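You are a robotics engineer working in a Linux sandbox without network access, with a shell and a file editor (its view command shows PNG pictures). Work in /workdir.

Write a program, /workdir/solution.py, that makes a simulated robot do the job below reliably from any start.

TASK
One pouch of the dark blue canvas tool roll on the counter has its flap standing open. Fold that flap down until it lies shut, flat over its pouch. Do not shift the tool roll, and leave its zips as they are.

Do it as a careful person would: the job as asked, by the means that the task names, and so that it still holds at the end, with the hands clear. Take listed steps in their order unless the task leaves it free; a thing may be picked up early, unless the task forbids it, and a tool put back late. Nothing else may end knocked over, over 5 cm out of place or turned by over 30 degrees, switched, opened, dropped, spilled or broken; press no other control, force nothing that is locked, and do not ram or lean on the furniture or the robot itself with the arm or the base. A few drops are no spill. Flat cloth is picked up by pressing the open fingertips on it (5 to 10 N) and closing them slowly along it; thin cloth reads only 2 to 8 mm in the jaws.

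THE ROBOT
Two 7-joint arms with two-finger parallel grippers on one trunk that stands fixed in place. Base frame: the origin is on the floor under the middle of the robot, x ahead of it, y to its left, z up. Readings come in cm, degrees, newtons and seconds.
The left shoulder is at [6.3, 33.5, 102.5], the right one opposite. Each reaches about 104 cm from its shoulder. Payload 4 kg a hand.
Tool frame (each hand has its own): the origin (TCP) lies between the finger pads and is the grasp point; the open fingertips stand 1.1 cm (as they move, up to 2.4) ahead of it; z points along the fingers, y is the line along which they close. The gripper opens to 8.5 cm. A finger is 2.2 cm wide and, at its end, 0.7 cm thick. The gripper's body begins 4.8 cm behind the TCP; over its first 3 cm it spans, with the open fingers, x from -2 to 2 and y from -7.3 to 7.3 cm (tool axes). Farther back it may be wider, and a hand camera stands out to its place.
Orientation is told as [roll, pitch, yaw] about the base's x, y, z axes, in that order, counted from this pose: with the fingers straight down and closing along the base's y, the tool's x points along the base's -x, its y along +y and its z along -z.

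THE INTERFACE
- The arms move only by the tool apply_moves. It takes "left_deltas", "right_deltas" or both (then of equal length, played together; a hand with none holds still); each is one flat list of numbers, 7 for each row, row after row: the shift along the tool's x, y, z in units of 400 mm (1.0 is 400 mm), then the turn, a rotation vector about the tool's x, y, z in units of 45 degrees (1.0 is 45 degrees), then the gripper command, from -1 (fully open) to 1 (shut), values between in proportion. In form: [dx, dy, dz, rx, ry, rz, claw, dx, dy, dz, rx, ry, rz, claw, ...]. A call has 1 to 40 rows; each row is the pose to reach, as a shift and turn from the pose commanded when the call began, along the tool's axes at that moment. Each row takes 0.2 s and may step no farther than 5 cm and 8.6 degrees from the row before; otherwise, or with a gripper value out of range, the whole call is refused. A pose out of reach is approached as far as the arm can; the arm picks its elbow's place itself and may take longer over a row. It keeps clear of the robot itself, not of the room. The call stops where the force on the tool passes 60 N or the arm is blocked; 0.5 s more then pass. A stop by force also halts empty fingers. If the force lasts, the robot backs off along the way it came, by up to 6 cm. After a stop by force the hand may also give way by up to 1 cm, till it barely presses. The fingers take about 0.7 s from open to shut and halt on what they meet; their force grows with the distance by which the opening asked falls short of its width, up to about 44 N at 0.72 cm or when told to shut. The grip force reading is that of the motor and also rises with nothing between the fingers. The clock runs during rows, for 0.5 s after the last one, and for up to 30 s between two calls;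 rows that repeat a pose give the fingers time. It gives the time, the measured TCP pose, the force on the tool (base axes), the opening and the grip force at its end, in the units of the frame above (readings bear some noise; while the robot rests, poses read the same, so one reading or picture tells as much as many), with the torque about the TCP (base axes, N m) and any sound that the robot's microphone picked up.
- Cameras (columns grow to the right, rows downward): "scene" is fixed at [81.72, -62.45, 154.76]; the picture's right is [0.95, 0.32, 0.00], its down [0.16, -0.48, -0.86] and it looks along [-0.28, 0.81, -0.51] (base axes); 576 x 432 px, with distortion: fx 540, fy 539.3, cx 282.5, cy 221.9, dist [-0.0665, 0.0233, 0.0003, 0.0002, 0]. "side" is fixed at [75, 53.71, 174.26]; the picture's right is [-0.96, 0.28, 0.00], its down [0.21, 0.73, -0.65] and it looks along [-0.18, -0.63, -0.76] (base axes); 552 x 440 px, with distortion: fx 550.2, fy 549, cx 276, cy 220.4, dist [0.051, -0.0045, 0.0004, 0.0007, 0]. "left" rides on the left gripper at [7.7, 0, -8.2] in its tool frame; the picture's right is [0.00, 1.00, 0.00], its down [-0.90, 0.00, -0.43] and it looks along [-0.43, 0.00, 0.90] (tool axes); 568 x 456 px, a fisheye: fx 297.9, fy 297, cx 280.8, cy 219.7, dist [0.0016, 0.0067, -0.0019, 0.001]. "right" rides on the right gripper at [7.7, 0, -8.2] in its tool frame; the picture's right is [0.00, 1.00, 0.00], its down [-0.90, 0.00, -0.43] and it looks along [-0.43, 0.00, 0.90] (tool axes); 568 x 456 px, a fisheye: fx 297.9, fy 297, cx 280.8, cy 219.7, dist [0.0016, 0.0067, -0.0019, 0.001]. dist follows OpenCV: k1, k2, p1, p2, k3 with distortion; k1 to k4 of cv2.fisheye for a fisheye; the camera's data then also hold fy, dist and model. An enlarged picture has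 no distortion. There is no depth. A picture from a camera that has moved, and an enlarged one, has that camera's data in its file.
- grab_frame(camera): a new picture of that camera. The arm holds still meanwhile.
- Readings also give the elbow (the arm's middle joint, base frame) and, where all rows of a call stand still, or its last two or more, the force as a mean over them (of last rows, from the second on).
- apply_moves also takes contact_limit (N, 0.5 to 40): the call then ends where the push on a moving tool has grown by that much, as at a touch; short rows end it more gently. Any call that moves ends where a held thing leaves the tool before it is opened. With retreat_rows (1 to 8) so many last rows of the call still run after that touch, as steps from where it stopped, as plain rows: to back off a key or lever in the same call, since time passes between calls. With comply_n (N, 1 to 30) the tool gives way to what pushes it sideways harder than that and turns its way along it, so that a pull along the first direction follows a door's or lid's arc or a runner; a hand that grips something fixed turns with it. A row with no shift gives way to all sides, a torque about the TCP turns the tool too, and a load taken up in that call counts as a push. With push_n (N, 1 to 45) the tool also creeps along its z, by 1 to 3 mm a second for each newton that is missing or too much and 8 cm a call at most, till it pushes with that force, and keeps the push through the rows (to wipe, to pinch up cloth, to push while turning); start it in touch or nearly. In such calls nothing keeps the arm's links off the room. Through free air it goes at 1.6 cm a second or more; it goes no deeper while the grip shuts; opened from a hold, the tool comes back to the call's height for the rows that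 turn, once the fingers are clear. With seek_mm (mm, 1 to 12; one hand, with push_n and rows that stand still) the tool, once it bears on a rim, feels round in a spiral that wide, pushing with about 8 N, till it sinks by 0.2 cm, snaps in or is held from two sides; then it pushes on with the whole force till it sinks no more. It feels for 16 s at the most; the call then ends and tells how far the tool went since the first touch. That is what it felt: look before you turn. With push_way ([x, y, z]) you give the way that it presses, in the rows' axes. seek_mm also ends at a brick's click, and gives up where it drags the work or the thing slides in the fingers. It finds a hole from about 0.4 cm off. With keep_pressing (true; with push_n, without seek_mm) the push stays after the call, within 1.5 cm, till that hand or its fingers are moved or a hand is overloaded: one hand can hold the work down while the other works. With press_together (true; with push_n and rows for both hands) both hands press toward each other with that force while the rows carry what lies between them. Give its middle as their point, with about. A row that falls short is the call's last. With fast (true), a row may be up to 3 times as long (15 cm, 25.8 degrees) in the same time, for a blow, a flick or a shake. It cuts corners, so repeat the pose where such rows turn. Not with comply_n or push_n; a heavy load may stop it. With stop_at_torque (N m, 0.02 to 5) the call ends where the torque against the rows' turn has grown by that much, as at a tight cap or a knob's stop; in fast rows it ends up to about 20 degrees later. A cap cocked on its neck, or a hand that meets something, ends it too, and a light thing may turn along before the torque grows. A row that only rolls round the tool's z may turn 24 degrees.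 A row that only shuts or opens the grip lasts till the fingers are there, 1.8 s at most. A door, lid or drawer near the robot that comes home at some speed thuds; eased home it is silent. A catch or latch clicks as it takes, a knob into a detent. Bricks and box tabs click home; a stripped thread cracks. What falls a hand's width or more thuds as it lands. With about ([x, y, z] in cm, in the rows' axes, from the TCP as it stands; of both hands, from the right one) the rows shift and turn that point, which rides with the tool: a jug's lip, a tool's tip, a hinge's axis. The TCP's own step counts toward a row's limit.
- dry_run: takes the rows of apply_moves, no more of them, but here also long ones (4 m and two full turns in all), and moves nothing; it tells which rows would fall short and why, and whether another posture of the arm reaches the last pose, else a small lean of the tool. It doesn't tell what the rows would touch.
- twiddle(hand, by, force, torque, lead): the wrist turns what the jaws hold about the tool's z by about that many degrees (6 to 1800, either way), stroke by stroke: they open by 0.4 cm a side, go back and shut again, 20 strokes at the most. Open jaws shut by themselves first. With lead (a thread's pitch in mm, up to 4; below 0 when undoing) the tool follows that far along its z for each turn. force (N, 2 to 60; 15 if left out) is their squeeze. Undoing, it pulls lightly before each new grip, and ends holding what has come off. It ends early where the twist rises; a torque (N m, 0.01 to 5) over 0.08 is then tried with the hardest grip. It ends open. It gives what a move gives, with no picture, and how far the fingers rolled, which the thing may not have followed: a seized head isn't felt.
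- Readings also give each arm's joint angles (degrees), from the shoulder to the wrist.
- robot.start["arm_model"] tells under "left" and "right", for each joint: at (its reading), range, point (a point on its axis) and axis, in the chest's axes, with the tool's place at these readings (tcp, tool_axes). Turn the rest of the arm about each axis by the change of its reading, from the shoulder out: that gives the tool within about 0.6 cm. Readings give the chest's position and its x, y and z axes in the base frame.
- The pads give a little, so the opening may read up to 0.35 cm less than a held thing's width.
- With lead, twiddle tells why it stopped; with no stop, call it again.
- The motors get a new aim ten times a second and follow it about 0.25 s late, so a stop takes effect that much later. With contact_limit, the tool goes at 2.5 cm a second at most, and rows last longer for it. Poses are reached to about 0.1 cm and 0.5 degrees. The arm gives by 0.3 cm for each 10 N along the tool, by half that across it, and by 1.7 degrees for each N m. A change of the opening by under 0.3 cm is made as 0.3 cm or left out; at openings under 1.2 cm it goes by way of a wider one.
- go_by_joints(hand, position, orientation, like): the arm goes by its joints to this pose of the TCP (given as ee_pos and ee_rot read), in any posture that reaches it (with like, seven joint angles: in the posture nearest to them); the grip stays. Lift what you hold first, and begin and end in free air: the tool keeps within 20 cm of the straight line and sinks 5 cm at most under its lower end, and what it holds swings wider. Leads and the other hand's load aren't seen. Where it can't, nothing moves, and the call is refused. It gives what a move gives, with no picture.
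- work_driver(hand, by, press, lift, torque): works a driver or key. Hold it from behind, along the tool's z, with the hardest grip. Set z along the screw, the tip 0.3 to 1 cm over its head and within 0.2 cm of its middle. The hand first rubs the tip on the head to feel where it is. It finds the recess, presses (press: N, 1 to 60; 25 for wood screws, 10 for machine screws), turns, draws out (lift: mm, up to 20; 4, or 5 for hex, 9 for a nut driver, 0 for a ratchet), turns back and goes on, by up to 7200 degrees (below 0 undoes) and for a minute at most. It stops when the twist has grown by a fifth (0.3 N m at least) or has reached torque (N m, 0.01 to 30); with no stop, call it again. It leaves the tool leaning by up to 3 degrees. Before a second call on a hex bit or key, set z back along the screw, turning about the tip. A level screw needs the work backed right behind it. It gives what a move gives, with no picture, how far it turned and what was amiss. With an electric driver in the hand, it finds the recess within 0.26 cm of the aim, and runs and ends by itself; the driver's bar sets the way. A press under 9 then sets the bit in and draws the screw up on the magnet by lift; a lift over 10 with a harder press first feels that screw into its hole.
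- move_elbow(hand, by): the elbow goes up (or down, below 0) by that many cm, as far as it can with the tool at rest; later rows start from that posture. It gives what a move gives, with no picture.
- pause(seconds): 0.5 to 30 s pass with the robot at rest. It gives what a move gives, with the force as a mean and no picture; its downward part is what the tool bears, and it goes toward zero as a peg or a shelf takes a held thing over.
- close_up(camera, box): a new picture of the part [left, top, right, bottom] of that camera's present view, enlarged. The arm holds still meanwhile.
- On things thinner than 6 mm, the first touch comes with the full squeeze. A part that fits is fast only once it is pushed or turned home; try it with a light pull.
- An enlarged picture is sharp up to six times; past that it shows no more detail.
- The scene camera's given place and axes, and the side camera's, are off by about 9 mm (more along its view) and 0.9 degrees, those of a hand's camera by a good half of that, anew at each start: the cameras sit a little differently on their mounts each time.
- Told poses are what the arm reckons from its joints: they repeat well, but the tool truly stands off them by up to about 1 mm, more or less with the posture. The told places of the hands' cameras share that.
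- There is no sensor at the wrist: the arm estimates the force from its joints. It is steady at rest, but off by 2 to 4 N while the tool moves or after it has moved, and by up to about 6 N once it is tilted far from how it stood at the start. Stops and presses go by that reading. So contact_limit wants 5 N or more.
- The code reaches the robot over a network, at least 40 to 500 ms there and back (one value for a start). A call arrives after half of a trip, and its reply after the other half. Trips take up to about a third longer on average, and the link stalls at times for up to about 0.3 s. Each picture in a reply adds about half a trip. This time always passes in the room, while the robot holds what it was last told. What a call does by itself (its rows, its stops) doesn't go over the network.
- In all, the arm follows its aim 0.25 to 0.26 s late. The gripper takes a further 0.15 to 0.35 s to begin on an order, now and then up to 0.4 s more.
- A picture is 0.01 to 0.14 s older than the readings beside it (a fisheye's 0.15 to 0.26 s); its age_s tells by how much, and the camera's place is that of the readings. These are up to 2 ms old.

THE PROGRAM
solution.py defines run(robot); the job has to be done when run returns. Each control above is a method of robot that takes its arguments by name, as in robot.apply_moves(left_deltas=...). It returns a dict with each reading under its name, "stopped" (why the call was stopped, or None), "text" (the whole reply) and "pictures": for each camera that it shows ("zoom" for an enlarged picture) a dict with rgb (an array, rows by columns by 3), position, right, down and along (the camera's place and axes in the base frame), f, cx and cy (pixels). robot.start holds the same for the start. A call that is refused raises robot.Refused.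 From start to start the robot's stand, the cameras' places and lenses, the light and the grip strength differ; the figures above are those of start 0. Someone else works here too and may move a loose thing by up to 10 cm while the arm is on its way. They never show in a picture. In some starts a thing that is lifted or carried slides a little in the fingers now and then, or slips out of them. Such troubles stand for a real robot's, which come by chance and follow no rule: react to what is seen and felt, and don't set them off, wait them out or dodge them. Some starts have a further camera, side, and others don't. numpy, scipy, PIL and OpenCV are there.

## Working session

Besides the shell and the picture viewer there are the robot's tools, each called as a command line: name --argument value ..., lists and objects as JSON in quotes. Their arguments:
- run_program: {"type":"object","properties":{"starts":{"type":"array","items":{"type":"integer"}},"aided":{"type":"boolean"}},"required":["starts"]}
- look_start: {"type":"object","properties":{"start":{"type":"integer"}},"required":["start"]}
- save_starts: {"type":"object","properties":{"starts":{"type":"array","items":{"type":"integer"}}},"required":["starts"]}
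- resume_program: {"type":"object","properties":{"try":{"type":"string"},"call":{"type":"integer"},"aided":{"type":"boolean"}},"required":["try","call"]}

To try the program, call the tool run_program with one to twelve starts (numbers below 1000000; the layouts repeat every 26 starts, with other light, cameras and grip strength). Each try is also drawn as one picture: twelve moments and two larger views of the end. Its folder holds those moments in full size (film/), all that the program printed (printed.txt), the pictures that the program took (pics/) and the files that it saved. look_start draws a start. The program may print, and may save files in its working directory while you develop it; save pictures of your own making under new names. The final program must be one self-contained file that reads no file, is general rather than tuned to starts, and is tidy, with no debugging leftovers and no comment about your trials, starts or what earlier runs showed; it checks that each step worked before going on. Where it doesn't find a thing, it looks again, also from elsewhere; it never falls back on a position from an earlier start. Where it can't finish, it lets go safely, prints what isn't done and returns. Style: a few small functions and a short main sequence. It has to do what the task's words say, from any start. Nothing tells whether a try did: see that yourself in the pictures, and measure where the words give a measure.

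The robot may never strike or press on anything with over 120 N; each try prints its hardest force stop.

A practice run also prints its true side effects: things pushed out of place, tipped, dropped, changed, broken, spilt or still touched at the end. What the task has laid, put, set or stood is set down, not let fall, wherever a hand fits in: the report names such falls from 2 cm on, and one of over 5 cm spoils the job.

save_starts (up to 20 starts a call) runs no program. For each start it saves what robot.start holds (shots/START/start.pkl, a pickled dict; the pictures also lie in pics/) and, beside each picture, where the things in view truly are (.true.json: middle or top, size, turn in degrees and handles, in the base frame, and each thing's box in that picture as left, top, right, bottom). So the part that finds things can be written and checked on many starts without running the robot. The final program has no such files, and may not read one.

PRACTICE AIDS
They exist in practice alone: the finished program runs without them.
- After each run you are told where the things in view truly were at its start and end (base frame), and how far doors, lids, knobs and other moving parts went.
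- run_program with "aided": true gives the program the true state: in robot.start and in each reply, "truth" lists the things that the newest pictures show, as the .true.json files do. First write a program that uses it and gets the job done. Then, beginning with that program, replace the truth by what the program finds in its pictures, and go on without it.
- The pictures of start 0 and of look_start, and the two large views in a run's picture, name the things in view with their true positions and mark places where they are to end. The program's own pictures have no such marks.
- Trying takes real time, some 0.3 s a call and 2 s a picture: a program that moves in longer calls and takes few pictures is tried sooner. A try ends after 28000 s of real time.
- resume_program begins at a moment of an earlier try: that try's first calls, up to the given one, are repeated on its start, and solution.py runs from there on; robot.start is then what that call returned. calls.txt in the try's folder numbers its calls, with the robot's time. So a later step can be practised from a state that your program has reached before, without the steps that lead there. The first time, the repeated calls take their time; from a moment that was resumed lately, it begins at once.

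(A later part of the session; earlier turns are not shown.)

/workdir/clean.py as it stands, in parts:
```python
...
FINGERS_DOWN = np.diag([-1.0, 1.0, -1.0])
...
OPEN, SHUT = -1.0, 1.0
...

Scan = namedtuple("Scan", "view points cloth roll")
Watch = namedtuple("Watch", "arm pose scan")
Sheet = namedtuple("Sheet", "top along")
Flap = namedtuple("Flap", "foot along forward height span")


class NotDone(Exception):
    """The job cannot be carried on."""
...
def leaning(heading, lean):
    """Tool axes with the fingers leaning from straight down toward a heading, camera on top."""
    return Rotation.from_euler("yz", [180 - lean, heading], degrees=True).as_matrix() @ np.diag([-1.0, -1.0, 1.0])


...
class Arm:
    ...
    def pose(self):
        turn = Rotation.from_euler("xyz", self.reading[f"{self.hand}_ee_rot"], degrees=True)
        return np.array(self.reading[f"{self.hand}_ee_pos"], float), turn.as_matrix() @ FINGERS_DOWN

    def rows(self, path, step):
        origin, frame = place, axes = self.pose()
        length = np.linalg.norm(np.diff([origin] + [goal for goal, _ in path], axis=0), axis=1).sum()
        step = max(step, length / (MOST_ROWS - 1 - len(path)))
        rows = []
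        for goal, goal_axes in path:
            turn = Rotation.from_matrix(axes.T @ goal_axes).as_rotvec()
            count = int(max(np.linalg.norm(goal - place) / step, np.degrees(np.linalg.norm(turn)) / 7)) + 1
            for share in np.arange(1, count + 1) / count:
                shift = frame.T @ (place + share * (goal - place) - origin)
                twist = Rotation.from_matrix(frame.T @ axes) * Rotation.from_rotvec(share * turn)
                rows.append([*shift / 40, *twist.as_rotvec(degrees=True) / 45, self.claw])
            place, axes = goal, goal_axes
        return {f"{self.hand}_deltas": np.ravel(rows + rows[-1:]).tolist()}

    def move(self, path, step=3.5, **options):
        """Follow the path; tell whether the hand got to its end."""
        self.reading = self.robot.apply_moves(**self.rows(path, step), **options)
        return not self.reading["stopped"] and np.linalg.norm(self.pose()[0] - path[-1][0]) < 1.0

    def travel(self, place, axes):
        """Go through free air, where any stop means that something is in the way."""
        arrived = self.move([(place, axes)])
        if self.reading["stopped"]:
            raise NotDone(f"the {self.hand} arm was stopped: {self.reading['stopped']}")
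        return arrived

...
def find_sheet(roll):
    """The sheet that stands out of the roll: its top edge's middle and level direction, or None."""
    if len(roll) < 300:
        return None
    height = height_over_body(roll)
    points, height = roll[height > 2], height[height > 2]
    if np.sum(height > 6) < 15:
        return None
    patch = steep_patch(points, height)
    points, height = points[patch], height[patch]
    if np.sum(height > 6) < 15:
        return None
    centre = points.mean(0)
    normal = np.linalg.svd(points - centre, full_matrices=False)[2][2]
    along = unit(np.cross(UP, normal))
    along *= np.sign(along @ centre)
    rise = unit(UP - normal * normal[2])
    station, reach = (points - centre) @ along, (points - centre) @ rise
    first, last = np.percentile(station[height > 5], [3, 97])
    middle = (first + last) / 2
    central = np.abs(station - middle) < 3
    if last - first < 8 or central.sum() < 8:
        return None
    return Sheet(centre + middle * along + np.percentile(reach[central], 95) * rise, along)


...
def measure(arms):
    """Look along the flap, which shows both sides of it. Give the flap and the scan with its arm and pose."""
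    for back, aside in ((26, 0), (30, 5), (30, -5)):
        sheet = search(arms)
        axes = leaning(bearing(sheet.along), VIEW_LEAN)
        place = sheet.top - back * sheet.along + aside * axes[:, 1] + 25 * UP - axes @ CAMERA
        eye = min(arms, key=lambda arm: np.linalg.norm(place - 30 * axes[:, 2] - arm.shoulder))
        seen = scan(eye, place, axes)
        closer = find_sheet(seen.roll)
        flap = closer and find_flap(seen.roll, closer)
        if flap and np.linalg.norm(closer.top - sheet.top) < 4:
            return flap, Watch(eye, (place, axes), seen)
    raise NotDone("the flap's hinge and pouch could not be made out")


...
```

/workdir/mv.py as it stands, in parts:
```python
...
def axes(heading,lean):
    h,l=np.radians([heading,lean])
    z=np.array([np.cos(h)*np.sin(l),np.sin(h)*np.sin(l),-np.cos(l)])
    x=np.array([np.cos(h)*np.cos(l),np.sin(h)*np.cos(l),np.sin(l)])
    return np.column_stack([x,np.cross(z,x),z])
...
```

```bash
cd /workdir; python3 - <<'E'
s=open('clean.py').read()
def rep(a,b):
    global s
    assert s.count(a)==1,a
    s=s.replace(a,b)
rep('''        """Go through free air, where any stop means that something is in the way."""
        arrived = self.move([(place, axes)])
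        if self.reading["stopped"]:
            raise NotDone(f"the {self.hand} arm was stopped: {self.reading['stopped']}")
''','''        """Go through free air. A stop means that something is in the way: go back and give up."""
        origin = self.pose()
        arrived = self.move([(place, axes)])
        if self.reading["stopped"]:
            self.move([origin])
            raise NotDone(f"something is in the way of the {self.hand} arm")
''')
rep('sheet.top) < 4:','sheet.top) < 6:')
rep('''    return Rotation.from_euler("yz", [180 - lean, heading], degrees=True).as_matrix() @ np.diag([-1.0, -1.0, 1.0])''',
'''    return Rotation.from_euler("yz", [lean, heading + 180], degrees=True).as_matrix() @ FINGERS_DOWN''')
rep('''Scan = namedtuple("Scan", "view points cloth roll")
Watch = namedtuple("Watch", "arm pose scan")
Sheet = namedtuple("Sheet", "top along")
Flap = namedtuple("Flap", "foot along forward height span")
''','''# A picture, the point that each pixel shows, the mask of measured cloth, and the roll's points.
Scan = namedtuple("Scan", "view points cloth roll")
# The arm that looks along the flap, its pose for that, and what it saw there before the folding.
Watch = namedtuple("Watch", "arm pose scan")
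# The middle of a standing sheet's top edge, and the level direction in which the sheet runs.
Sheet = namedtuple("Sheet", "top along")
# The foot lies under the top edge, level with the pouch's far lip, which is span forward of it.
Flap = namedtuple("Flap", "foot along forward height span")
''')
rep("The sheet that stands out of the roll: its top edge's middle and level direction, or None.","The sheet that stands out of the roll, or None.")
rep('''    def rows(self, path, step):
''','''    def rows(self, path, step):
        """The path as an argument of apply_moves, with its last row repeated to let the arm settle."""
''')
open('clean.py','w').write(s)
E
python3 -c "
import clean, mv, numpy as np
print(max(abs(clean.leaning(h,l)-mv.axes(h,l)).max() for h in (-90,0,20,270) for l in (0,47,55)))"
cp clean.py solution.py; cat solution.py; awk 'length>110' solution.py
```

```text
2.83276944882399e-16
"""Fold the standing flap of the dark blue tool roll down over its pouch.

The hand cameras map the roll by stereo. The flap is the steep sheet that stands out of it, and
its pouch is the hollow beside it. Shut fingertips lead the flap round its hinge and pat it down.
Lengths are in cm and angles in degrees, in the base frame.
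"""
from collections import namedtuple

import cv2
import numpy as np
from scipy import ndimage
from scipy.spatial.transform import Rotation

UP = np.array([0.0, 0.0, 1.0])
FINGERS_DOWN = np.diag([-1.0, 1.0, -1.0])
CAMERA = np.array([7.7, 0.0, -8.2])     # the hand camera's place in the tool frame
FINGERTIP = 2.4                         # shut fingertips stand this far ahead of the TCP
OPEN, SHUT = -1.0, 1.0
PAT = 7                                 # the force that ends the last pat, in N
MOST_ROWS = 40
VIEW_LEAN = 55
# Places to search from: how far each hand is ahead, to its own side, up, and turned inward.
LOOKOUTS = ((50, 19, 126, 15), (56, 19, 130, 25), (48, 28, 128, -5), (40, 42, 128, -35))
# For each try at folding: where the tips bear, as a share of the flap's width, and the force limit.
STROKES = ((0.68, 8), (0.68, 9), (0.60, 10), (0.75, 12))

# A picture, the point that each pixel shows, the mask of measured cloth, and the roll's points.
Scan = namedtuple("Scan", "view points cloth roll")
# The arm that looks along the flap, its pose for that, and what it saw there before the folding.
Watch = namedtuple("Watch", "arm pose scan")
# The middle of a standing sheet's top edge, and the level direction in which the sheet runs.
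Sheet = namedtuple("Sheet", "top along")
# The foot lies under the top edge, level with the pouch's far lip, which is span forward of it.
Flap = namedtuple("Flap", "foot along forward height span")


class NotDone(Exception):
    """The job cannot be carried on."""


def unit(vector):
    return np.asarray(vector, float) / np.linalg.norm(vector)


def bearing(vector):
    return np.degrees(np.arctan2(vector[1], vector[0]))


def leaning(heading, lean):
    """Tool axes with the fingers leaning from straight down toward a heading, camera on top."""
    return Rotation.from_euler("yz", [lean, heading + 180], degrees=True).as_matrix() @ FINGERS_DOWN


# ---------------------------------------------------------------- moving

class Arm:
    """One arm, moved along straight lines between poses given as (position, tool axes)."""

    def __init__(self, robot, hand):
        self.robot, self.hand, self.reading, self.claw = robot, hand, robot.start, OPEN
        self.model = robot.start["arm_model"][hand]
        chest = np.array(robot.start["chest axes"]).T
        self.shoulder = robot.start["chest position"] + chest @ self.model["point"][1]
        self.side = np.sign(self.shoulder[1])

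    def pose(self):
        turn = Rotation.from_euler("xyz", self.reading[f"{self.hand}_ee_rot"], degrees=True)
        return np.array(self.reading[f"{self.hand}_ee_pos"], float), turn.as_matrix() @ FINGERS_DOWN

    def rows(self, path, step):
        """The path as an argument of apply_moves, with its last row repeated to let the arm settle."""
        origin, frame = place, axes = self.pose()
        length = np.linalg.norm(np.diff([origin] + [goal for goal, _ in path], axis=0), axis=1).sum()
        step = max(step, length / (MOST_ROWS - 1 - len(path)))
        rows = []
        for goal, goal_axes in path:
            turn = Rotation.from_matrix(axes.T @ goal_axes).as_rotvec()
            count = int(max(np.linalg.norm(goal - place) / step, np.degrees(np.linalg.norm(turn)) / 7)) + 1
            for share in np.arange(1, count + 1) / count:
                shift = frame.T @ (place + share * (goal - place) - origin)
                twist = Rotation.from_matrix(frame.T @ axes) * Rotation.from_rotvec(share * turn)
                rows.append([*shift / 40, *twist.as_rotvec(degrees=True) / 45, self.claw])
            place, axes = goal, goal_axes
        return {f"{self.hand}_deltas": np.ravel(rows + rows[-1:]).tolist()}

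    def move(self, path, step=3.5, **options):
        """Follow the path; tell whether the hand got to its end."""
        self.reading = self.robot.apply_moves(**self.rows(path, step), **options)
        return not self.reading["stopped"] and np.linalg.norm(self.pose()[0] - path[-1][0]) < 1.0

    def travel(self, place, axes):
        """Go through free air. A stop means that something is in the way: go back and give up."""
        origin = self.pose()
        arrived = self.move([(place, axes)])
        if self.reading["stopped"]:
            self.move([origin])
            raise NotDone(f"something is in the way of the {self.hand} arm")
        return arrived

    def reaches(self, path):
        return "every row is in reach" in self.robot.dry_run(**self.rows(path, 100))["text"]

    def picture(self):
        return self.robot.grab_frame(camera=self.hand)["pictures"][self.hand]

    def lookout(self, ahead, aside, height, inward):
        return np.array([ahead, self.side * aside, height]), leaning(-self.side * inward, VIEW_LEAN)

    def turn_camera_up(self):
        """Roll the hand by half a turn, the way that takes the last joint away from its end."""
        way = np.sign(self.model["at"][-1] * self.model["axis"][-1][2])
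        for heading in (180 - 90 * way, 0):
            if not self.travel(np.array([41.0, self.side * 22, 124.0]), leaning(heading, 0)):
                raise NotDone(f"the {self.hand} hand did not turn its camera up")

    def back_off(self):
        """Lift the fingers up and back from whatever they are near."""
        place, axes = self.pose()
        self.move([(place + 8 * UP - 3 * axes[:, 2], axes)], step=2)

    def park(self):
        self.travel(*self.lookout(*LOOKOUTS[0]))


# ---------------------------------------------------------------- seeing

def camera_axes(view):
    return np.array([view["right"], view["down"], view["along"]], float)


def lens_gain(view, angle):
    return np.polyval([*view["dist"][::-1], 1.0], angle ** 2)


def project(view, points):
    """The pixels at which a hand's fisheye camera sees these points."""
    x, y, z = np.moveaxis((points - view["position"]) @ camera_axes(view).T, -1, 0)
    radius = np.hypot(x, y) + 1e-9
    angle = np.arctan2(radius, z)
    scale = angle * lens_gain(view, angle) / radius
    return np.stack([view["cx"] + view["f"] * x * scale,
                     view["cy"] + view["fy"] * y * scale], -1).astype(np.float32)


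def rays(view, stride=1):
    """The lines of sight of the picture's pixels, on a grid that is coarser by stride."""
    height, width = view["rgb"].shape[:2]
    u, v = np.meshgrid(*[(np.arange(n // stride) + 0.5) * n / (n // stride) - 0.5 for n in (width, height)])
    x, y = (u - view["cx"]) / view["f"], (v - view["cy"]) / view["fy"]
    angle = radius = np.hypot(x, y) + 1e-9
    for _ in range(8):
        angle = radius / lens_gain(view, angle)
    scale = np.sin(angle) / radius
    return np.stack([x * scale, y * scale, np.cos(angle)], -1) @ camera_axes(view)


def grey(view):
    return np.log(cv2.GaussianBlur(view["rgb"].astype(np.float32).mean(2), (0, 0), 0.8) + 12)


def likeness(image, other, pixels):
    """Local correlation of an image with another one that is sampled at the given pixels."""
    def mean(values):
        return cv2.blur(values, (9, 9))

    def spread(values):
        return np.sqrt(np.maximum(mean(values ** 2) - mean(values) ** 2, 0) + 1e-4)

    other = cv2.remap(other, pixels, None, cv2.INTER_LINEAR)
    return (mean(image * other) - mean(image) * mean(other)) / (spread(image) * spread(other))


def stereo(view, others, near=18.0, far=110.0):
    """Sweep through the distances; give each pixel's point, and a mask of the trustworthy ones."""
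    origin, image, coarse = view["position"], grey(view), rays(view, 4)
    images = [grey(other) for other in others]
    step = 0.7 / (view["f"] * max(3.0, *(np.linalg.norm(other["position"] - origin) for other in others)))
    nearness = np.arange(1 / far, 1 / near, step)
    scores = np.empty((len(nearness), *image.shape), np.float32)
    for k, value in enumerate(nearness):
        maps = [cv2.resize(project(other, origin + coarse / value), image.shape[::-1]) for other in others]
        each = np.array([likeness(image, *pair) for pair in zip(images, maps)])
        scores[k] = (each.sum(0) - each.min(0)) / (len(others) - 1)     # the worst view may be hidden
    best = scores.argmax(0).clip(1, len(nearness) - 2)
    below, peak, above = (np.take_along_axis(scores, (best + k)[None], 0)[0] for k in (-1, 0, 1))
    level = best + np.clip(0.5 * (below - above) / np.minimum(below - 2 * peak + above, -1e-6), -1, 1)
    patches = np.where((peak > 0.55) & (peak >= np.maximum(below, above)), 16 * level, -1).astype(np.int16)
    cv2.filterSpeckles(patches, -1, 120, 20)
    return origin + rays(view) / (nearness[0] + step * level)[..., None], patches >= 0


def dark_blue(view):
    """Mask of the dark blue pixels, judged against the picture's brightest surfaces."""
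    rgb = cv2.GaussianBlur(view["rgb"].astype(np.float32), (0, 0), 1.5) + 3
    level = rgb.mean(2)
    rgb /= np.median(rgb[level >= np.percentile(level, 80)], 0)
    return (rgb[..., 2] > 1.25 * rgb[..., 0]) & (rgb.mean(2) < 0.65)


def thin_out(points, least):
    """One mean point for each cubic centimetre that holds enough points."""
    _, cell, count = np.unique(np.floor(points).astype(int), axis=0, return_inverse=True, return_counts=True)
    means = np.column_stack([np.bincount(cell.ravel(), column) / count for column in points.T])
    return means[count >= least]


def roll_points(blue):
    """Of the blue points, the patch that covers most ground: blue cabinet fronts cover little."""
    points = thin_out(blue, 3) if len(blue) else blue
    if len(points) < 300:
        return np.empty((0, 3))
    cell = tuple(((points - points.min(0)) // 2).astype(int).T)
    grid = np.zeros(np.max(cell, 1) + 1, bool)
    grid[cell] = True
    labels, count = ndimage.label(ndimage.binary_dilation(grid), np.ones((3, 3, 3)))
    labels *= grid
    widest = max(range(1, count + 1), key=lambda label: (labels == label).any(2).sum())
    points = points[labels[cell] == widest]
    return points[points[:, 2] > np.median(points[:, 2]) - 8]


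def scan(arm, place, axes):
    """Map the roll from five pictures, taken in a small cross that ends at the given pose."""
    views = []
    for offset in ((0, 5), (4, 0), (0, -5), (-4, 0), (0, 0)):
        arm.travel(place + axes[:, :2] @ offset, axes)
        views.append(arm.picture())
    points, sure = stereo(views[-1], views[:-1])
    cloth = sure & dark_blue(views[-1])
    return Scan(views[-1], points, cloth, roll_points(points[cloth]))


def lies_as_scanned(earlier, view):
    """Whether a new picture shows most of the cloth where an earlier scan had it."""
    match = likeness(grey(earlier.view), grey(view), project(view, earlier.points))
    return np.mean(match[earlier.cloth] > 0.5) > 0.6


# ---------------------------------------------------------------- finding the flap

def height_over_body(roll):
    """Each point's height over the plane in which most of the roll's upper side lies."""
    terms = np.column_stack([roll[:, :2] - roll[:, :2].mean(0), np.ones(len(roll))])
    height = roll[:, 2] - np.median(roll[:, 2])
    for _ in range(4):
        body = np.abs(height) < 4
        height = roll[:, 2] - terms @ np.linalg.lstsq(terms[body], roll[body, 2], rcond=None)[0]
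    return height


def steep_patch(points, weights):
    """Mask of the points on the steep plane that bears the most weight."""
    best = np.zeros(len(points), bool)
    for a, b, c in points[np.random.default_rng(0).integers(len(points), size=(3000, 3))]:
        normal = np.cross(b - a, c - a)
        size = np.linalg.norm(normal)
        if size > 5 and abs(normal[2]) < 0.6 * size:
            near = np.abs((points - a) @ normal) < 0.8 * size
            if weights[near].sum() > weights[best].sum():
                best = near
    return best


def find_sheet(roll):
    """The sheet that stands out of the roll, or None."""
    if len(roll) < 300:
        return None
    height = height_over_body(roll)
    points, height = roll[height > 2], height[height > 2]
    if np.sum(height > 6) < 15:
        return None
    patch = steep_patch(points, height)
    points, height = points[patch], height[patch]
    if np.sum(height > 6) < 15:
        return None
    centre = points.mean(0)
    normal = np.linalg.svd(points - centre, full_matrices=False)[2][2]
    along = unit(np.cross(UP, normal))
    along *= np.sign(along @ centre)
    rise = unit(UP - normal * normal[2])
    station, reach = (points - centre) @ along, (points - centre) @ rise
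    first, last = np.percentile(station[height > 5], [3, 97])
    middle = (first + last) / 2
    central = np.abs(station - middle) < 3
    if last - first < 8 or central.sum() < 8:
        return None
    return Sheet(centre + middle * along + np.percentile(reach[central], 95) * rise, along)


def profile(roll, origin, along, forward, length):
    """The roll's height in strips 1 cm wide, going forward from origin; NaN where it is unseen."""
    near = roll[np.abs((roll - origin) @ along) < 4]
    strip = np.floor((near - origin) @ forward)
    return np.array([np.median(near[strip == k, 2]) if np.sum(strip == k) >= 3 else np.nan
                     for k in range(length)])


def find_flap(roll, sheet):
    """The way the sheet shuts: over the hollow beside it, level with that hollow's far lip. None if unclear."""
    sides = []
    for forward in (np.cross(sheet.along, UP), np.cross(UP, sheet.along)):
        heights = profile(roll, sheet.top, sheet.along, forward, 20)
        if np.isfinite(heights[4:11]).sum() < 2:
            return None
        sides.append((np.nanmedian(heights[4:11]), forward, heights))
    (floor, forward, heights), (other, _, _) = sorted(sides, key=lambda side: side[0])
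    lip = (8 + np.flatnonzero(heights[8:] > floor + 2))[:5]
    if other - floor < 3.5 or len(lip) < 3:
        return None
    height = sheet.top[2] - np.median(heights[lip])
    span = np.clip(lip[0], 0.85 * height, 1.1 * height)
    return Flap(sheet.top - height * UP, sheet.along, forward, height, span) if 6 < height < 20 else None


def lies_shut(roll, flap):
    """Whether nothing stands out of the roll any more and cloth covers the pouch level with its lip."""
    heights = profile(roll, flap.foot, flap.along, flap.forward, int(flap.span))[3:] - flap.foot[2]
    level = np.abs(heights[np.isfinite(heights)]) < 1.8
    return level.sum() >= max(3, 0.75 * len(level)) and find_sheet(roll) is None


# ---------------------------------------------------------------- the job

def search(arms):
    """Look about with both hands till the standing flap shows."""
    for lookout in LOOKOUTS:
        rolls = [scan(arm, *arm.lookout(*lookout)).roll for arm in arms]
        for roll in (np.vstack(rolls), *rolls):
            sheet = find_sheet(roll)
            if sheet is not None:
                return sheet
    raise NotDone("no standing flap was found on a dark blue tool roll")


def measure(arms):
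    """Look along the flap, which shows both sides of it. Give the flap and the scan with its arm and pose."""
    for back, aside in ((26, 0), (30, 5), (30, -5)):
        sheet = search(arms)
        axes = leaning(bearing(sheet.along), VIEW_LEAN)
        place = sheet.top - back * sheet.along + aside * axes[:, 1] + 25 * UP - axes @ CAMERA
        eye = min(arms, key=lambda arm: np.linalg.norm(place - 30 * axes[:, 2] - arm.shoulder))
        seen = scan(eye, place, axes)
        closer = find_sheet(seen.roll)
        flap = closer and find_flap(seen.roll, closer)
        if flap and np.linalg.norm(closer.top - sheet.top) < 6:
            return flap, Watch(eye, (place, axes), seen)
    raise NotDone("the flap's hinge and pouch could not be made out")


def stroke(flap, share, axes):
    """TCP poses: over the flap's back, down behind it, round its hinge, and down onto the pouch."""
    def at(angle):
        turn = np.radians(angle)
        spoke = flap.span * np.cos(turn) * flap.forward + flap.height * np.sin(turn) * UP
        return flap.foot + share * spoke - FINGERTIP * axes[:, 2]

    behind = at(90) - 4 * flap.forward + UP
    arc = [(at(angle), axes) for angle in np.linspace(90, 20, 8)]
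    return (behind + 9 * UP, axes), (behind, axes), arc, (at(0) - 3 * UP, axes)


def plan(arms, flap, share):
    """Choose the arm that comes from behind the flap, with its hand as upright as its reach allows."""
    spot = flap.foot + share * flap.span * flap.forward
    for arm in sorted(arms, key=lambda arm: -unit(spot - arm.shoulder) @ flap.forward):
        for lean in (47, 53, 59):
            over, behind, arc, down = poses = stroke(flap, share, leaning(bearing(spot - arm.shoulder), lean))
            if arm.reaches([over, behind, *arc, down]):
                return arm, poses
    raise NotDone("the flap is out of reach")


def fold(arms, flap, watch, share, force):
    """Lead the flap down and pat it. Tell whether the fingertips came to rest level with the pouch's lip."""
    arm, (over, behind, arc, down) = plan(arms, flap, share)
    arm.claw = SHUT
    try:
        if not arm.travel(*over):
            return False
        if arm is not watch.arm and not lies_as_scanned(watch.scan, watch.arm.picture()):
            return False
        if not (arm.move([behind], 0.5, contact_limit=force) and arm.move(arc, 0.8, contact_limit=force)):
            return False
        arm.move([down], 0.2, contact_limit=PAT)
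        place, axes = arm.pose()
        tip = place + FINGERTIP * axes[:, 2]
        return bool(arm.reading["stopped"]) and abs(tip[2] - flap.foot[2]) < 2.5
    finally:
        arm.back_off()
        arm.claw = OPEN
        arm.park()


def shut_flap(arms):
    """Fold till the flap is felt and seen to lie shut; measure anew if the roll has moved meanwhile."""
    in_place = False
    for share, force in STROKES:
        if not in_place:
            flap, watch = measure(arms)
        felt = fold(arms, flap, watch, share, force)
        after = scan(watch.arm, *watch.pose)
        in_place = lies_as_scanned(watch.scan, after.view)
        if felt and in_place and lies_shut(after.roll, flap):
            watch.arm.park()
            return
    raise NotDone("the flap was not both felt and seen to lie shut")


def run(robot):
    arms = [Arm(robot, "left"), Arm(robot, "right")]
    try:
        for arm in arms:
            arm.turn_camera_up()
            arm.park()
        shut_flap(arms)
        print("Done: the flap lies shut over its pouch.")
    except (NotDone, robot.Refused) as reason:
        print(f"Not done, the flap may still stand open: {reason}")
    """The way the sheet shuts: over the hollow beside it, level with that hollow's far lip. None if unclear."""
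```

```bash
cd /workdir; python3 - <<'E'
s=open('clean.py').read()
def rep(a,b):
    global s
    assert s.count(a)==1,a
    s=s.replace(a,b)
rep("The way the sheet shuts: over the hollow beside it, level with that hollow's far lip. None if unclear.","How the sheet shuts: over the hollow beside it, level with its far lip. None if unclear.")
rep("place - 30 * axes[:, 2]","place - WRIST * axes[:, 2]")
rep("OPEN, SHUT = -1.0, 1.0\n","WRIST = 30.0                            # the wrist lies about this far behind the TCP\nOPEN, SHUT = -1.0, 1.0\n")
open('clean.py','w').write(s)
E
cp clean.py solution.py; python3 -c "import solution"
```

```text
(no output)
```

run_program --starts '[2604,2606,2608,2609,2611,2612,2613,2615,2616,2617,2618,2620]'

```text
start 2604: the program ran to its end; ended at 86 s after 55 calls; force stops 0; side effects: none; picture: runs/011_start2604/film.png
truly, at the start (base frame, cm): second pouch flap middle [84.7, 7.7, 102.9], turned to 94.2 degrees (shut 0.0, open 110.0)
truly, at the end (base frame, cm): second pouch flap middle [89.9, 5.1, 96.4], turned to -0.0 degrees (shut 0.0, open 110.0); first pouch flap middle [79.1, 15.8, 100.2], turned to -0.0 degrees (shut 0.0, open 110.0); hanging loop middle [70.4, 23.9, 92.4], its own corners [[65.7, 22.8, 91.7], [68.4, 15.7, 91.9], [77.9, 26.9, 92.6], [73.3, 28.8, 92.3]], 100% lying open; tool roll end panel middle [80.4, 17.0, 94.2], turned to -0.0 degrees (shut 0.0, open 25.0)
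truly, parts that move: second pouch flap turns from 0 (shut) to 110 (open) degrees: 94.2 at the start, -0 to 94.2 on the way, -0 at the end; first pouch flap turns from 0 (shut) to 110 (open) degrees: 0 at the start, 0 to 0 on the way, -0 at the end; tool roll end panel turns from 0 (shut) to 25 (open) degrees: -0 at the start, -0 to -0 on the way, -0 at the end; second pouch zip slides from 0 (shut) to 203 (open) mm: 203 at the start, 203 to 203 on the way, 203 at the end; closing strap turns from 0 (shut) to 80 (open) degrees: 0.7 at the start, 0.7 to 0.7 on the way, 0.7 at the end; strap buckle turns from 0 (shut) to 50 (open) degrees: 0.1 at the start, 0.1 to 0.1 on the way, 0.1 at the end; third pouch flap turns from 0 (shut) to 110 (open) degrees: -0 at the start, -0 to -0 on the way, -0 at the end; first pouch zip slides from 0 (shut) to 212 (open) mm: -0 at the start, -0 to -0 on the way, 0 at the end
Done: the flap lies shut over its pouch.

start 2606: the program ran to its end; ended at 114 s after 55 calls; force stops 0; side effects: none; picture: runs/011_start2606/film.png
truly, at the start (base frame, cm): second pouch flap middle [81.2, 11.2, 102.9], turned to 94.2 degrees (shut 0.0, open 110.0); hanging loop middle [66.9, 27.4, 92.4], its own corners [[62.2, 26.3, 91.7], [64.8, 19.2, 91.9], [74.4, 30.4, 92.6], [69.8, 32.3, 92.3]], 100% lying open
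truly, at the end (base frame, cm): second pouch flap middle [86.4, 8.6, 96.4], turned to -0.0 degrees (shut 0.0, open 110.0); first pouch flap middle [75.6, 19.3, 100.2], turned to -0.0 degrees (shut 0.0, open 110.0); hanging loop middle [66.9, 27.4, 92.4], its own corners [[62.2, 26.3, 91.7], [64.8, 19.2, 91.9], [74.4, 30.4, 92.6], [69.8, 32.3, 92.3]], 100% lying open; tool roll end panel middle [76.8, 20.5, 94.2], turned to -0.0 degrees (shut 0.0, open 25.0); first pouch zip middle [85.9, 19.4, 103.5], slid to 0.0 (shut 0.0, open 21.2)
truly, parts that move: second pouch flap turns from 0 (shut) to 110 (open) degrees: 94.2 at the start, -0 to 94.2 on the way, -0 at the end; first pouch flap turns from 0 (shut) to 110 (open) degrees: 0 at the start, 0 to 0 on the way, -0 at the end; tool roll end panel turns from 0 (shut) to 25 (open) degrees: -0 at the start, -0 to -0 on the way, -0 at the end; first pouch zip slides from 0 (shut) to 212 (open) mm: -0 at the start, -0 to -0 on the way, 0 at the end; second pouch zip slides from 0 (shut) to 203 (open) mm: 203 at the start, 203 to 203 on the way, 203 at the end; closing strap turns from 0 (shut) to 80 (open) degrees: 0.7 at the start, 0.7 to 0.7 on the way, 0.7 at the end; strap buckle turns from 0 (shut) to 50 (open) degrees: 0.1 at the start, 0.1 to 0.1 on the way, 0.1 at the end; third pouch flap turns from 0 (shut) to 110 (open) degrees: -0 at the start, -0 to -0 on the way, -0 at the end
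Done: the flap lies shut over its pouch.

start 2608: the program ran to its end; ended at 86 s after 55 calls; force stops 0; side effects: none; picture: runs/011_start2608/film.png
truly, at the start (base frame, cm): second pouch flap middle [88.3, 11.3, 102.9], turned to 94.2 degrees (shut 0.0, open 110.0)
truly, at the end (base frame, cm): second pouch flap middle [93.5, 8.7, 96.4], turned to -0.0 degrees (shut 0.0, open 110.0); first pouch flap middle [82.6, 19.3, 100.2], turned to -0.0 degrees (shut 0.0, open 110.0); hanging loop middle [74.0, 27.5, 92.4], its own corners [[69.2, 26.4, 91.7], [71.9, 19.2, 91.9], [81.4, 30.4, 92.6], [76.9, 32.4, 92.3]], 100% lying open
truly, parts that move: second pouch flap turns from 0 (shut) to 110 (open) degrees: 94.2 at the start, -0 to 94.2 on the way, -0 at the end; first pouch flap turns from 0 (shut) to 110 (open) degrees: 0 at the start, 0 to 0 on the way, -0 at the end; second pouch zip slides from 0 (shut) to 203 (open) mm: 203 at the start, 203 to 203 on the way, 203 at the end; closing strap turns from 0 (shut) to 80 (open) degrees: 0.7 at the start, 0.7 to 0.7 on the way, 0.7 at the end; strap buckle turns from 0 (shut) to 50 (open) degrees: 0.1 at the start, 0.1 to 0.1 on the way, 0.1 at the end; first pouch zip slides from 0 (shut) to 212 (open) mm: -0 at the start, -0 to -0 on the way, 0 at the end; third pouch flap turns from 0 (shut) to 110 (open) degrees: -0 at the start, -0 to -0 on the way, -0 at the end; tool roll end panel turns from 0 (shut) to 25 (open) degrees: -0 at the start, -0 to -0 on the way, -0 at the end
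Done: the flap lies shut over its pouch.

start 2609: the program ran to its end; ended at 96 s after 55 calls; force stops 0; side effects: none; picture: runs/011_start2609/film.png
truly, at the start (base frame, cm): second pouch flap middle [81.2, 11.2, 102.9], turned to 94.2 degrees (shut 0.0, open 110.0); hanging loop middle [66.9, 27.4, 92.4], its own corners [[62.2, 26.3, 91.7], [64.8, 19.2, 91.9], [74.4, 30.4, 92.6], [69.8, 32.3, 92.3]], 100% lying open
truly, at the end (base frame, cm): second pouch flap middle [86.4, 8.6, 96.4], turned to -0.0 degrees (shut 0.0, open 110.0); first pouch flap middle [75.6, 19.3, 100.2], turned to -0.0 degrees (shut 0.0, open 110.0); hanging loop middle [66.9, 27.4, 92.4], its own corners [[62.2, 26.3, 91.7], [64.8, 19.2, 91.9], [74.4, 30.4, 92.6], [69.8, 32.3, 92.3]], 100% lying open; tool roll end panel middle [76.8, 20.5, 94.2], turned to -0.0 degrees (shut 0.0, open 25.0); first pouch zip middle [85.9, 19.4, 103.5], slid to 0.0 (shut 0.0, open 21.2)
truly, parts that move: second pouch flap turns from 0 (shut) to 110 (open) degrees: 94.2 at the start, -0 to 94.2 on the way, -0 at the end; first pouch flap turns from 0 (shut) to 110 (open) degrees: 0 at the start, 0 to 0 on the way, -0 at the end; tool roll end panel turns from 0 (shut) to 25 (open) degrees: -0 at the start, -0 to -0 on the way, -0 at the end; first pouch zip slides from 0 (shut) to 212 (open) mm: -0 at the start, -0 to -0 on the way, 0 at the end; second pouch zip slides from 0 (shut) to 203 (open) mm: 203 at the start, 203 to 203 on the way, 203 at the end; closing strap turns from 0 (shut) to 80 (open) degrees: 0.7 at the start, 0.7 to 0.7 on the way, 0.7 at the end; strap buckle turns from 0 (shut) to 50 (open) degrees: 0.1 at the start, 0.1 to 0.1 on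 the way, 0.1 at the end; third pouch flap turns from 0 (shut) to 110 (open) degrees: -0 at the start, -0 to -0 on the way, -0 at the end
Done: the flap lies shut over its pouch.

start 2611: the program ran to its end; ended at 104 s after 55 calls; force stops 0; side effects: none; picture: runs/011_start2611/film.png
truly, at the start (base frame, cm): second pouch flap middle [88.3, 11.2, 102.9], turned to 94.2 degrees (shut 0.0, open 110.0)
truly, at the end (base frame, cm): second pouch flap middle [93.5, 8.6, 96.4], turned to -0.0 degrees (shut 0.0, open 110.0); first pouch flap middle [82.6, 19.3, 100.2], turned to -0.0 degrees (shut 0.0, open 110.0); hanging loop middle [74.0, 27.4, 92.4], its own corners [[69.3, 26.3, 91.7], [71.9, 19.2, 91.9], [81.5, 30.4, 92.6], [76.9, 32.3, 92.3]], 100% lying open
truly, parts that move: second pouch flap turns from 0 (shut) to 110 (open) degrees: 94.2 at the start, -0 to 94.2 on the way, -0 at the end; first pouch flap turns from 0 (shut) to 110 (open) degrees: 0 at the start, 0 to 0 on the way, -0 at the end; second pouch zip slides from 0 (shut) to 203 (open) mm: 203 at the start, 203 to 203 on the way, 203 at the end; closing strap turns from 0 (shut) to 80 (open) degrees: 0.7 at the start, 0.7 to 0.7 on the way, 0.7 at the end; strap buckle turns from 0 (shut) to 50 (open) degrees: 0.1 at the start, 0.1 to 0.1 on the way, 0.1 at the end; third pouch flap turns from 0 (shut) to 110 (open) degrees: -0 at the start, -0 to -0 on the way, -0 at the end; first pouch zip slides from 0 (shut) to 212 (open) mm: -0 at the start, -0 to -0 on the way, 0 at the end; tool roll end panel turns from 0 (shut) to 25 (open) degrees: -0 at the start, -0 to -0 on the way, -0 at the end
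Done: the flap lies shut over its pouch.

start 2612: the program ran to its end; ended at 99 s after 55 calls; force stops 0; side effects: none; picture: runs/011_start2612/film.png
truly, at the start (base frame, cm): second pouch flap middle [81.2, 11.2, 102.9], turned to 94.2 degrees (shut 0.0, open 110.0); hanging loop middle [66.9, 27.4, 92.4], its own corners [[62.2, 26.3, 91.7], [64.8, 19.2, 91.9], [74.4, 30.4, 92.6], [69.8, 32.3, 92.3]], 100% lying open; first pouch flap middle [75.6, 19.3, 100.2], turned to 0.0 degrees (shut 0.0, open 110.0); tool roll end panel middle [76.8, 20.5, 94.2], turned to -0.0 degrees (shut 0.0, open 25.0)
truly, at the end (base frame, cm): second pouch flap middle [86.4, 8.6, 96.4], turned to -0.0 degrees (shut 0.0, open 110.0); first pouch flap middle [75.6, 19.3, 100.2], turned to -0.0 degrees (shut 0.0, open 110.0); hanging loop middle [66.9, 27.4, 92.4], its own corners [[62.2, 26.3, 91.7], [64.8, 19.2, 91.9], [74.4, 30.4, 92.6], [69.8, 32.3, 92.3]], 100% lying open; tool roll end panel middle [76.8, 20.5, 94.2], turned to -0.0 degrees (shut 0.0, open 25.0); first pouch zip middle [85.9, 19.4, 103.5], slid to 0.0 (shut 0.0, open 21.2)
truly, parts that move: second pouch flap turns from 0 (shut) to 110 (open) degrees: 94.2 at the start, -0 to 94.2 on the way, -0 at the end; first pouch flap turns from 0 (shut) to 110 (open) degrees: 0 at the start, 0 to 0 on the way, -0 at the end; tool roll end panel turns from 0 (shut) to 25 (open) degrees: -0 at the start, -0 to -0 on the way, -0 at the end; first pouch zip slides from 0 (shut) to 212 (open) mm: -0 at the start, -0 to -0 on the way, 0 at the end; second pouch zip slides from 0 (shut) to 203 (open) mm: 203 at the start, 203 to 203 on the way, 203 at the end; closing strap turns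 from 0 (shut) to 80 (open) degrees: 0.7 at the start, 0.7 to 0.7 on the way, 0.7 at the end; strap buckle turns from 0 (shut) to 50 (open) degrees: 0.1 at the start, 0.1 to 0.1 on the way, 0.1 at the end; third pouch flap turns from 0 (shut) to 110 (open) degrees: -0 at the start, -0 to -0 on the way, -0 at the end
Done: the flap lies shut over its pouch.

start 2613: the program ran to its end; ended at 87 s after 55 calls; force stops 0; side effects: none; picture: runs/011_start2613/film.png
truly, at the start (base frame, cm): second pouch flap middle [84.7, 7.7, 102.9], turned to 94.2 degrees (shut 0.0, open 110.0)
truly, at the end (base frame, cm): second pouch flap middle [89.9, 5.1, 96.4], turned to -0.0 degrees (shut 0.0, open 110.0); first pouch flap middle [79.1, 15.8, 100.2], turned to -0.0 degrees (shut 0.0, open 110.0); hanging loop middle [70.4, 23.9, 92.4], its own corners [[65.7, 22.8, 91.7], [68.4, 15.6, 91.9], [77.9, 26.9, 92.6], [73.3, 28.8, 92.3]], 100% lying open; tool roll end panel middle [80.4, 17.0, 94.2], turned to -0.0 degrees (shut 0.0, open 25.0)
truly, parts that move: second pouch flap turns from 0 (shut) to 110 (open) degrees: 94.2 at the start, -0 to 94.2 on the way, -0 at the end; first pouch flap turns from 0 (shut) to 110 (open) degrees: 0 at the start, 0 to 0 on the way, -0 at the end; tool roll end panel turns from 0 (shut) to 25 (open) degrees: -0 at the start, -0 to -0 on the way, -0 at the end; second pouch zip slides from 0 (shut) to 203 (open) mm: 203 at the start, 203 to 203 on the way, 203 at the end; closing strap turns from 0 (shut) to 80 (open) degrees: 0.7 at the start, 0.7 to 0.7 on the way, 0.7 at the end; strap buckle turns from 0 (shut) to 50 (open) degrees: 0.1 at the start, 0.1 to 0.1 on the way, 0.1 at the end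; first pouch zip slides from 0 (shut) to 212 (open) mm: -0 at the start, -0 to -0 on the way, 0 at the end; third pouch flap turns from 0 (shut) to 110 (open) degrees: -0 at the start, -0 to -0 on the way, -0 at the end
Done: the flap lies shut over its pouch.

start 2615: the program ran to its end; ended at 106 s after 55 calls; force stops 0; side effects: none; picture: runs/011_start2615/film.png
truly, at the start (base frame, cm): second pouch flap middle [84.7, 7.7, 102.9], turned to 94.2 degrees (shut 0.0, open 110.0)
truly, at the end (base frame, cm): second pouch flap middle [89.9, 5.1, 96.4], turned to -0.0 degrees (shut 0.0, open 110.0); first pouch flap middle [79.1, 15.8, 100.2], turned to -0.0 degrees (shut 0.0, open 110.0); hanging loop middle [70.4, 23.9, 92.4], its own corners [[65.7, 22.8, 91.7], [68.4, 15.6, 91.9], [77.9, 26.9, 92.6], [73.3, 28.8, 92.3]], 100% lying open; tool roll end panel middle [80.4, 17.0, 94.2], turned to -0.0 degrees (shut 0.0, open 25.0)
truly, parts that move: second pouch flap turns from 0 (shut) to 110 (open) degrees: 94.2 at the start, -0 to 94.2 on the way, -0 at the end; first pouch flap turns from 0 (shut) to 110 (open) degrees: 0 at the start, 0 to 0 on the way, -0 at the end; tool roll end panel turns from 0 (shut) to 25 (open) degrees: -0 at the start, -0 to -0 on the way, -0 at the end; second pouch zip slides from 0 (shut) to 203 (open) mm: 203 at the start, 203 to 203 on the way, 203 at the end; closing strap turns from 0 (shut) to 80 (open) degrees: 0.7 at the start, 0.7 to 0.7 on the way, 0.7 at the end; strap buckle turns from 0 (shut) to 50 (open) degrees: 0.1 at the start, 0.1 to 0.1 on the way, 0.1 at the end; third pouch flap turns from 0 (shut) to 110 (open) degrees: -0 at the start, -0 to -0 on the way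, -0 at the end; first pouch zip slides from 0 (shut) to 212 (open) mm: -0 at the start, -0 to -0 on the way, 0 at the end
Done: the flap lies shut over its pouch.

start 2616: the program ran to its end; ended at 95 s after 55 calls; force stops 0; side effects: none; picture: runs/011_start2616/film.png
truly, at the start (base frame, cm): second pouch flap middle [88.3, 11.3, 102.9], turned to 94.2 degrees (shut 0.0, open 110.0)
truly, at the end (base frame, cm): second pouch flap middle [93.5, 8.7, 96.4], turned to -0.0 degrees (shut 0.0, open 110.0); first pouch flap middle [82.6, 19.3, 100.2], turned to -0.0 degrees (shut 0.0, open 110.0); hanging loop middle [74.0, 27.5, 92.4], its own corners [[69.2, 26.4, 91.7], [71.9, 19.2, 91.9], [81.4, 30.4, 92.6], [76.9, 32.4, 92.3]], 100% lying open
truly, parts that move: second pouch flap turns from 0 (shut) to 110 (open) degrees: 94.2 at the start, -0 to 94.2 on the way, -0 at the end; first pouch flap turns from 0 (shut) to 110 (open) degrees: 0 at the start, 0 to 0 on the way, -0 at the end; second pouch zip slides from 0 (shut) to 203 (open) mm: 203 at the start, 203 to 203 on the way, 203 at the end; closing strap turns from 0 (shut) to 80 (open) degrees: 0.7 at the start, 0.7 to 0.7 on the way, 0.7 at the end; strap buckle turns from 0 (shut) to 50 (open) degrees: 0.1 at the start, 0.1 to 0.1 on the way, 0.1 at the end; third pouch flap turns from 0 (shut) to 110 (open) degrees: -0 at the start, -0 to -0 on the way, -0 at the end; first pouch zip slides from 0 (shut) to 212 (open) mm: -0 at the start, -0 to -0 on the way, 0 at the end; tool roll end panel turns from 0 (shut) to 25 (open) degrees: -0 at the start, -0 to -0 on the way, -0 at the end
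Done: the flap lies shut over its pouch.

start 2617: the program ran to its end; ended at 90 s after 55 calls; force stops 0; side effects: none; picture: runs/011_start2617/film.png
truly, at the start (base frame, cm): second pouch flap middle [84.7, 7.7, 102.9], turned to 94.2 degrees (shut 0.0, open 110.0)
truly, at the end (base frame, cm): second pouch flap middle [89.9, 5.1, 96.4], turned to -0.0 degrees (shut 0.0, open 110.0); first pouch flap middle [79.1, 15.8, 100.2], turned to -0.0 degrees (shut 0.0, open 110.0); hanging loop middle [70.4, 23.9, 92.4], its own corners [[65.7, 22.8, 91.7], [68.4, 15.7, 91.9], [77.9, 26.9, 92.6], [73.3, 28.8, 92.3]], 100% lying open; tool roll end panel middle [80.4, 17.0, 94.2], turned to -0.0 degrees (shut 0.0, open 25.0)
truly, parts that move: second pouch flap turns from 0 (shut) to 110 (open) degrees: 94.2 at the start, -0 to 94.2 on the way, -0 at the end; first pouch flap turns from 0 (shut) to 110 (open) degrees: 0 at the start, 0 to 0 on the way, -0 at the end; tool roll end panel turns from 0 (shut) to 25 (open) degrees: -0 at the start, -0 to -0 on the way, -0 at the end; second pouch zip slides from 0 (shut) to 203 (open) mm: 203 at the start, 203 to 203 on the way, 203 at the end; closing strap turns from 0 (shut) to 80 (open) degrees: 0.7 at the start, 0.7 to 0.7 on the way, 0.7 at the end; first pouch zip slides from 0 (shut) to 212 (open) mm: -0 at the start, -0 to -0 on the way, 0 at the end; strap buckle turns from 0 (shut) to 50 (open) degrees: 0.1 at the start, 0.1 to 0.1 on the way, 0.1 at the end; third pouch flap turns from 0 (shut) to 110 (open) degrees: -0 at the start, -0 to -0 on the way, -0 at the end
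Done: the flap lies shut over its pouch.

start 2618: the program ran to its end; ended at 105 s after 55 calls; force stops 0; side effects: none; picture: runs/011_start2618/film.png
truly, at the start (base frame, cm): second pouch flap middle [88.3, 11.3, 102.9], turned to 94.2 degrees (shut 0.0, open 110.0)
truly, at the end (base frame, cm): second pouch flap middle [93.5, 8.7, 96.4], turned to -0.0 degrees (shut 0.0, open 110.0); first pouch flap middle [82.6, 19.3, 100.2], turned to -0.0 degrees (shut 0.0, open 110.0); hanging loop middle [74.0, 27.5, 92.4], its own corners [[69.2, 26.4, 91.7], [71.9, 19.2, 91.9], [81.4, 30.4, 92.6], [76.9, 32.4, 92.3]], 100% lying open
truly, parts that move: second pouch flap turns from 0 (shut) to 110 (open) degrees: 94.2 at the start, -0 to 94.2 on the way, -0 at the end; first pouch flap turns from 0 (shut) to 110 (open) degrees: 0 at the start, 0 to 0 on the way, -0 at the end; second pouch zip slides from 0 (shut) to 203 (open) mm: 203 at the start, 203 to 203 on the way, 203 at the end; closing strap turns from 0 (shut) to 80 (open) degrees: 0.7 at the start, 0.7 to 0.7 on the way, 0.7 at the end; strap buckle turns from 0 (shut) to 50 (open) degrees: 0.1 at the start, 0.1 to 0.1 on the way, 0.1 at the end; third pouch flap turns from 0 (shut) to 110 (open) degrees: -0 at the start, -0 to -0 on the way, -0 at the end; first pouch zip slides from 0 (shut) to 212 (open) mm: -0 at the start, -0 to -0 on the way, 0 at the end; tool roll end panel turns from 0 (shut) to 25 (open) degrees: -0 at the start, -0 to -0 on the way, -0 at the end
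Done: the flap lies shut over its pouch.

start 2620: the program ran to its end; ended at 89 s after 55 calls; force stops 0; side effects: none; picture: runs/011_start2620/film.png
truly, at the start (base frame, cm): second pouch flap middle [88.3, 11.2, 102.9], turned to 94.2 degrees (shut 0.0, open 110.0)
truly, at the end (base frame, cm): second pouch flap middle [93.5, 8.6, 96.4], turned to -0.0 degrees (shut 0.0, open 110.0); first pouch flap middle [82.6, 19.3, 100.2], turned to -0.0 degrees (shut 0.0, open 110.0); hanging loop middle [74.0, 27.4, 92.4], its own corners [[69.3, 26.3, 91.7], [71.9, 19.2, 91.9], [81.5, 30.4, 92.6], [76.9, 32.3, 92.3]], 100% lying open
truly, parts that move: second pouch flap turns from 0 (shut) to 110 (open) degrees: 94.2 at the start, -0 to 94.2 on the way, -0 at the end; first pouch flap turns from 0 (shut) to 110 (open) degrees: 0 at the start, 0 to 0 on the way, -0 at the end; second pouch zip slides from 0 (shut) to 203 (open) mm: 203 at the start, 203 to 203 on the way, 203 at the end; closing strap turns from 0 (shut) to 80 (open) degrees: 0.7 at the start, 0.7 to 0.7 on the way, 0.7 at the end; strap buckle turns from 0 (shut) to 50 (open) degrees: 0.1 at the start, 0.1 to 0.1 on the way, 0.1 at the end; third pouch flap turns from 0 (shut) to 110 (open) degrees: -0 at the start, -0 to -0 on the way, -0 at the end; first pouch zip slides from 0 (shut) to 212 (open) mm: -0 at the start, -0 to -0 on the way, 0 at the end; tool roll end panel turns from 0 (shut) to 25 (open) degrees: -0 at the start, -0 to -0 on the way, -0 at the end
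Done: the flap lies shut over its pouch.
```

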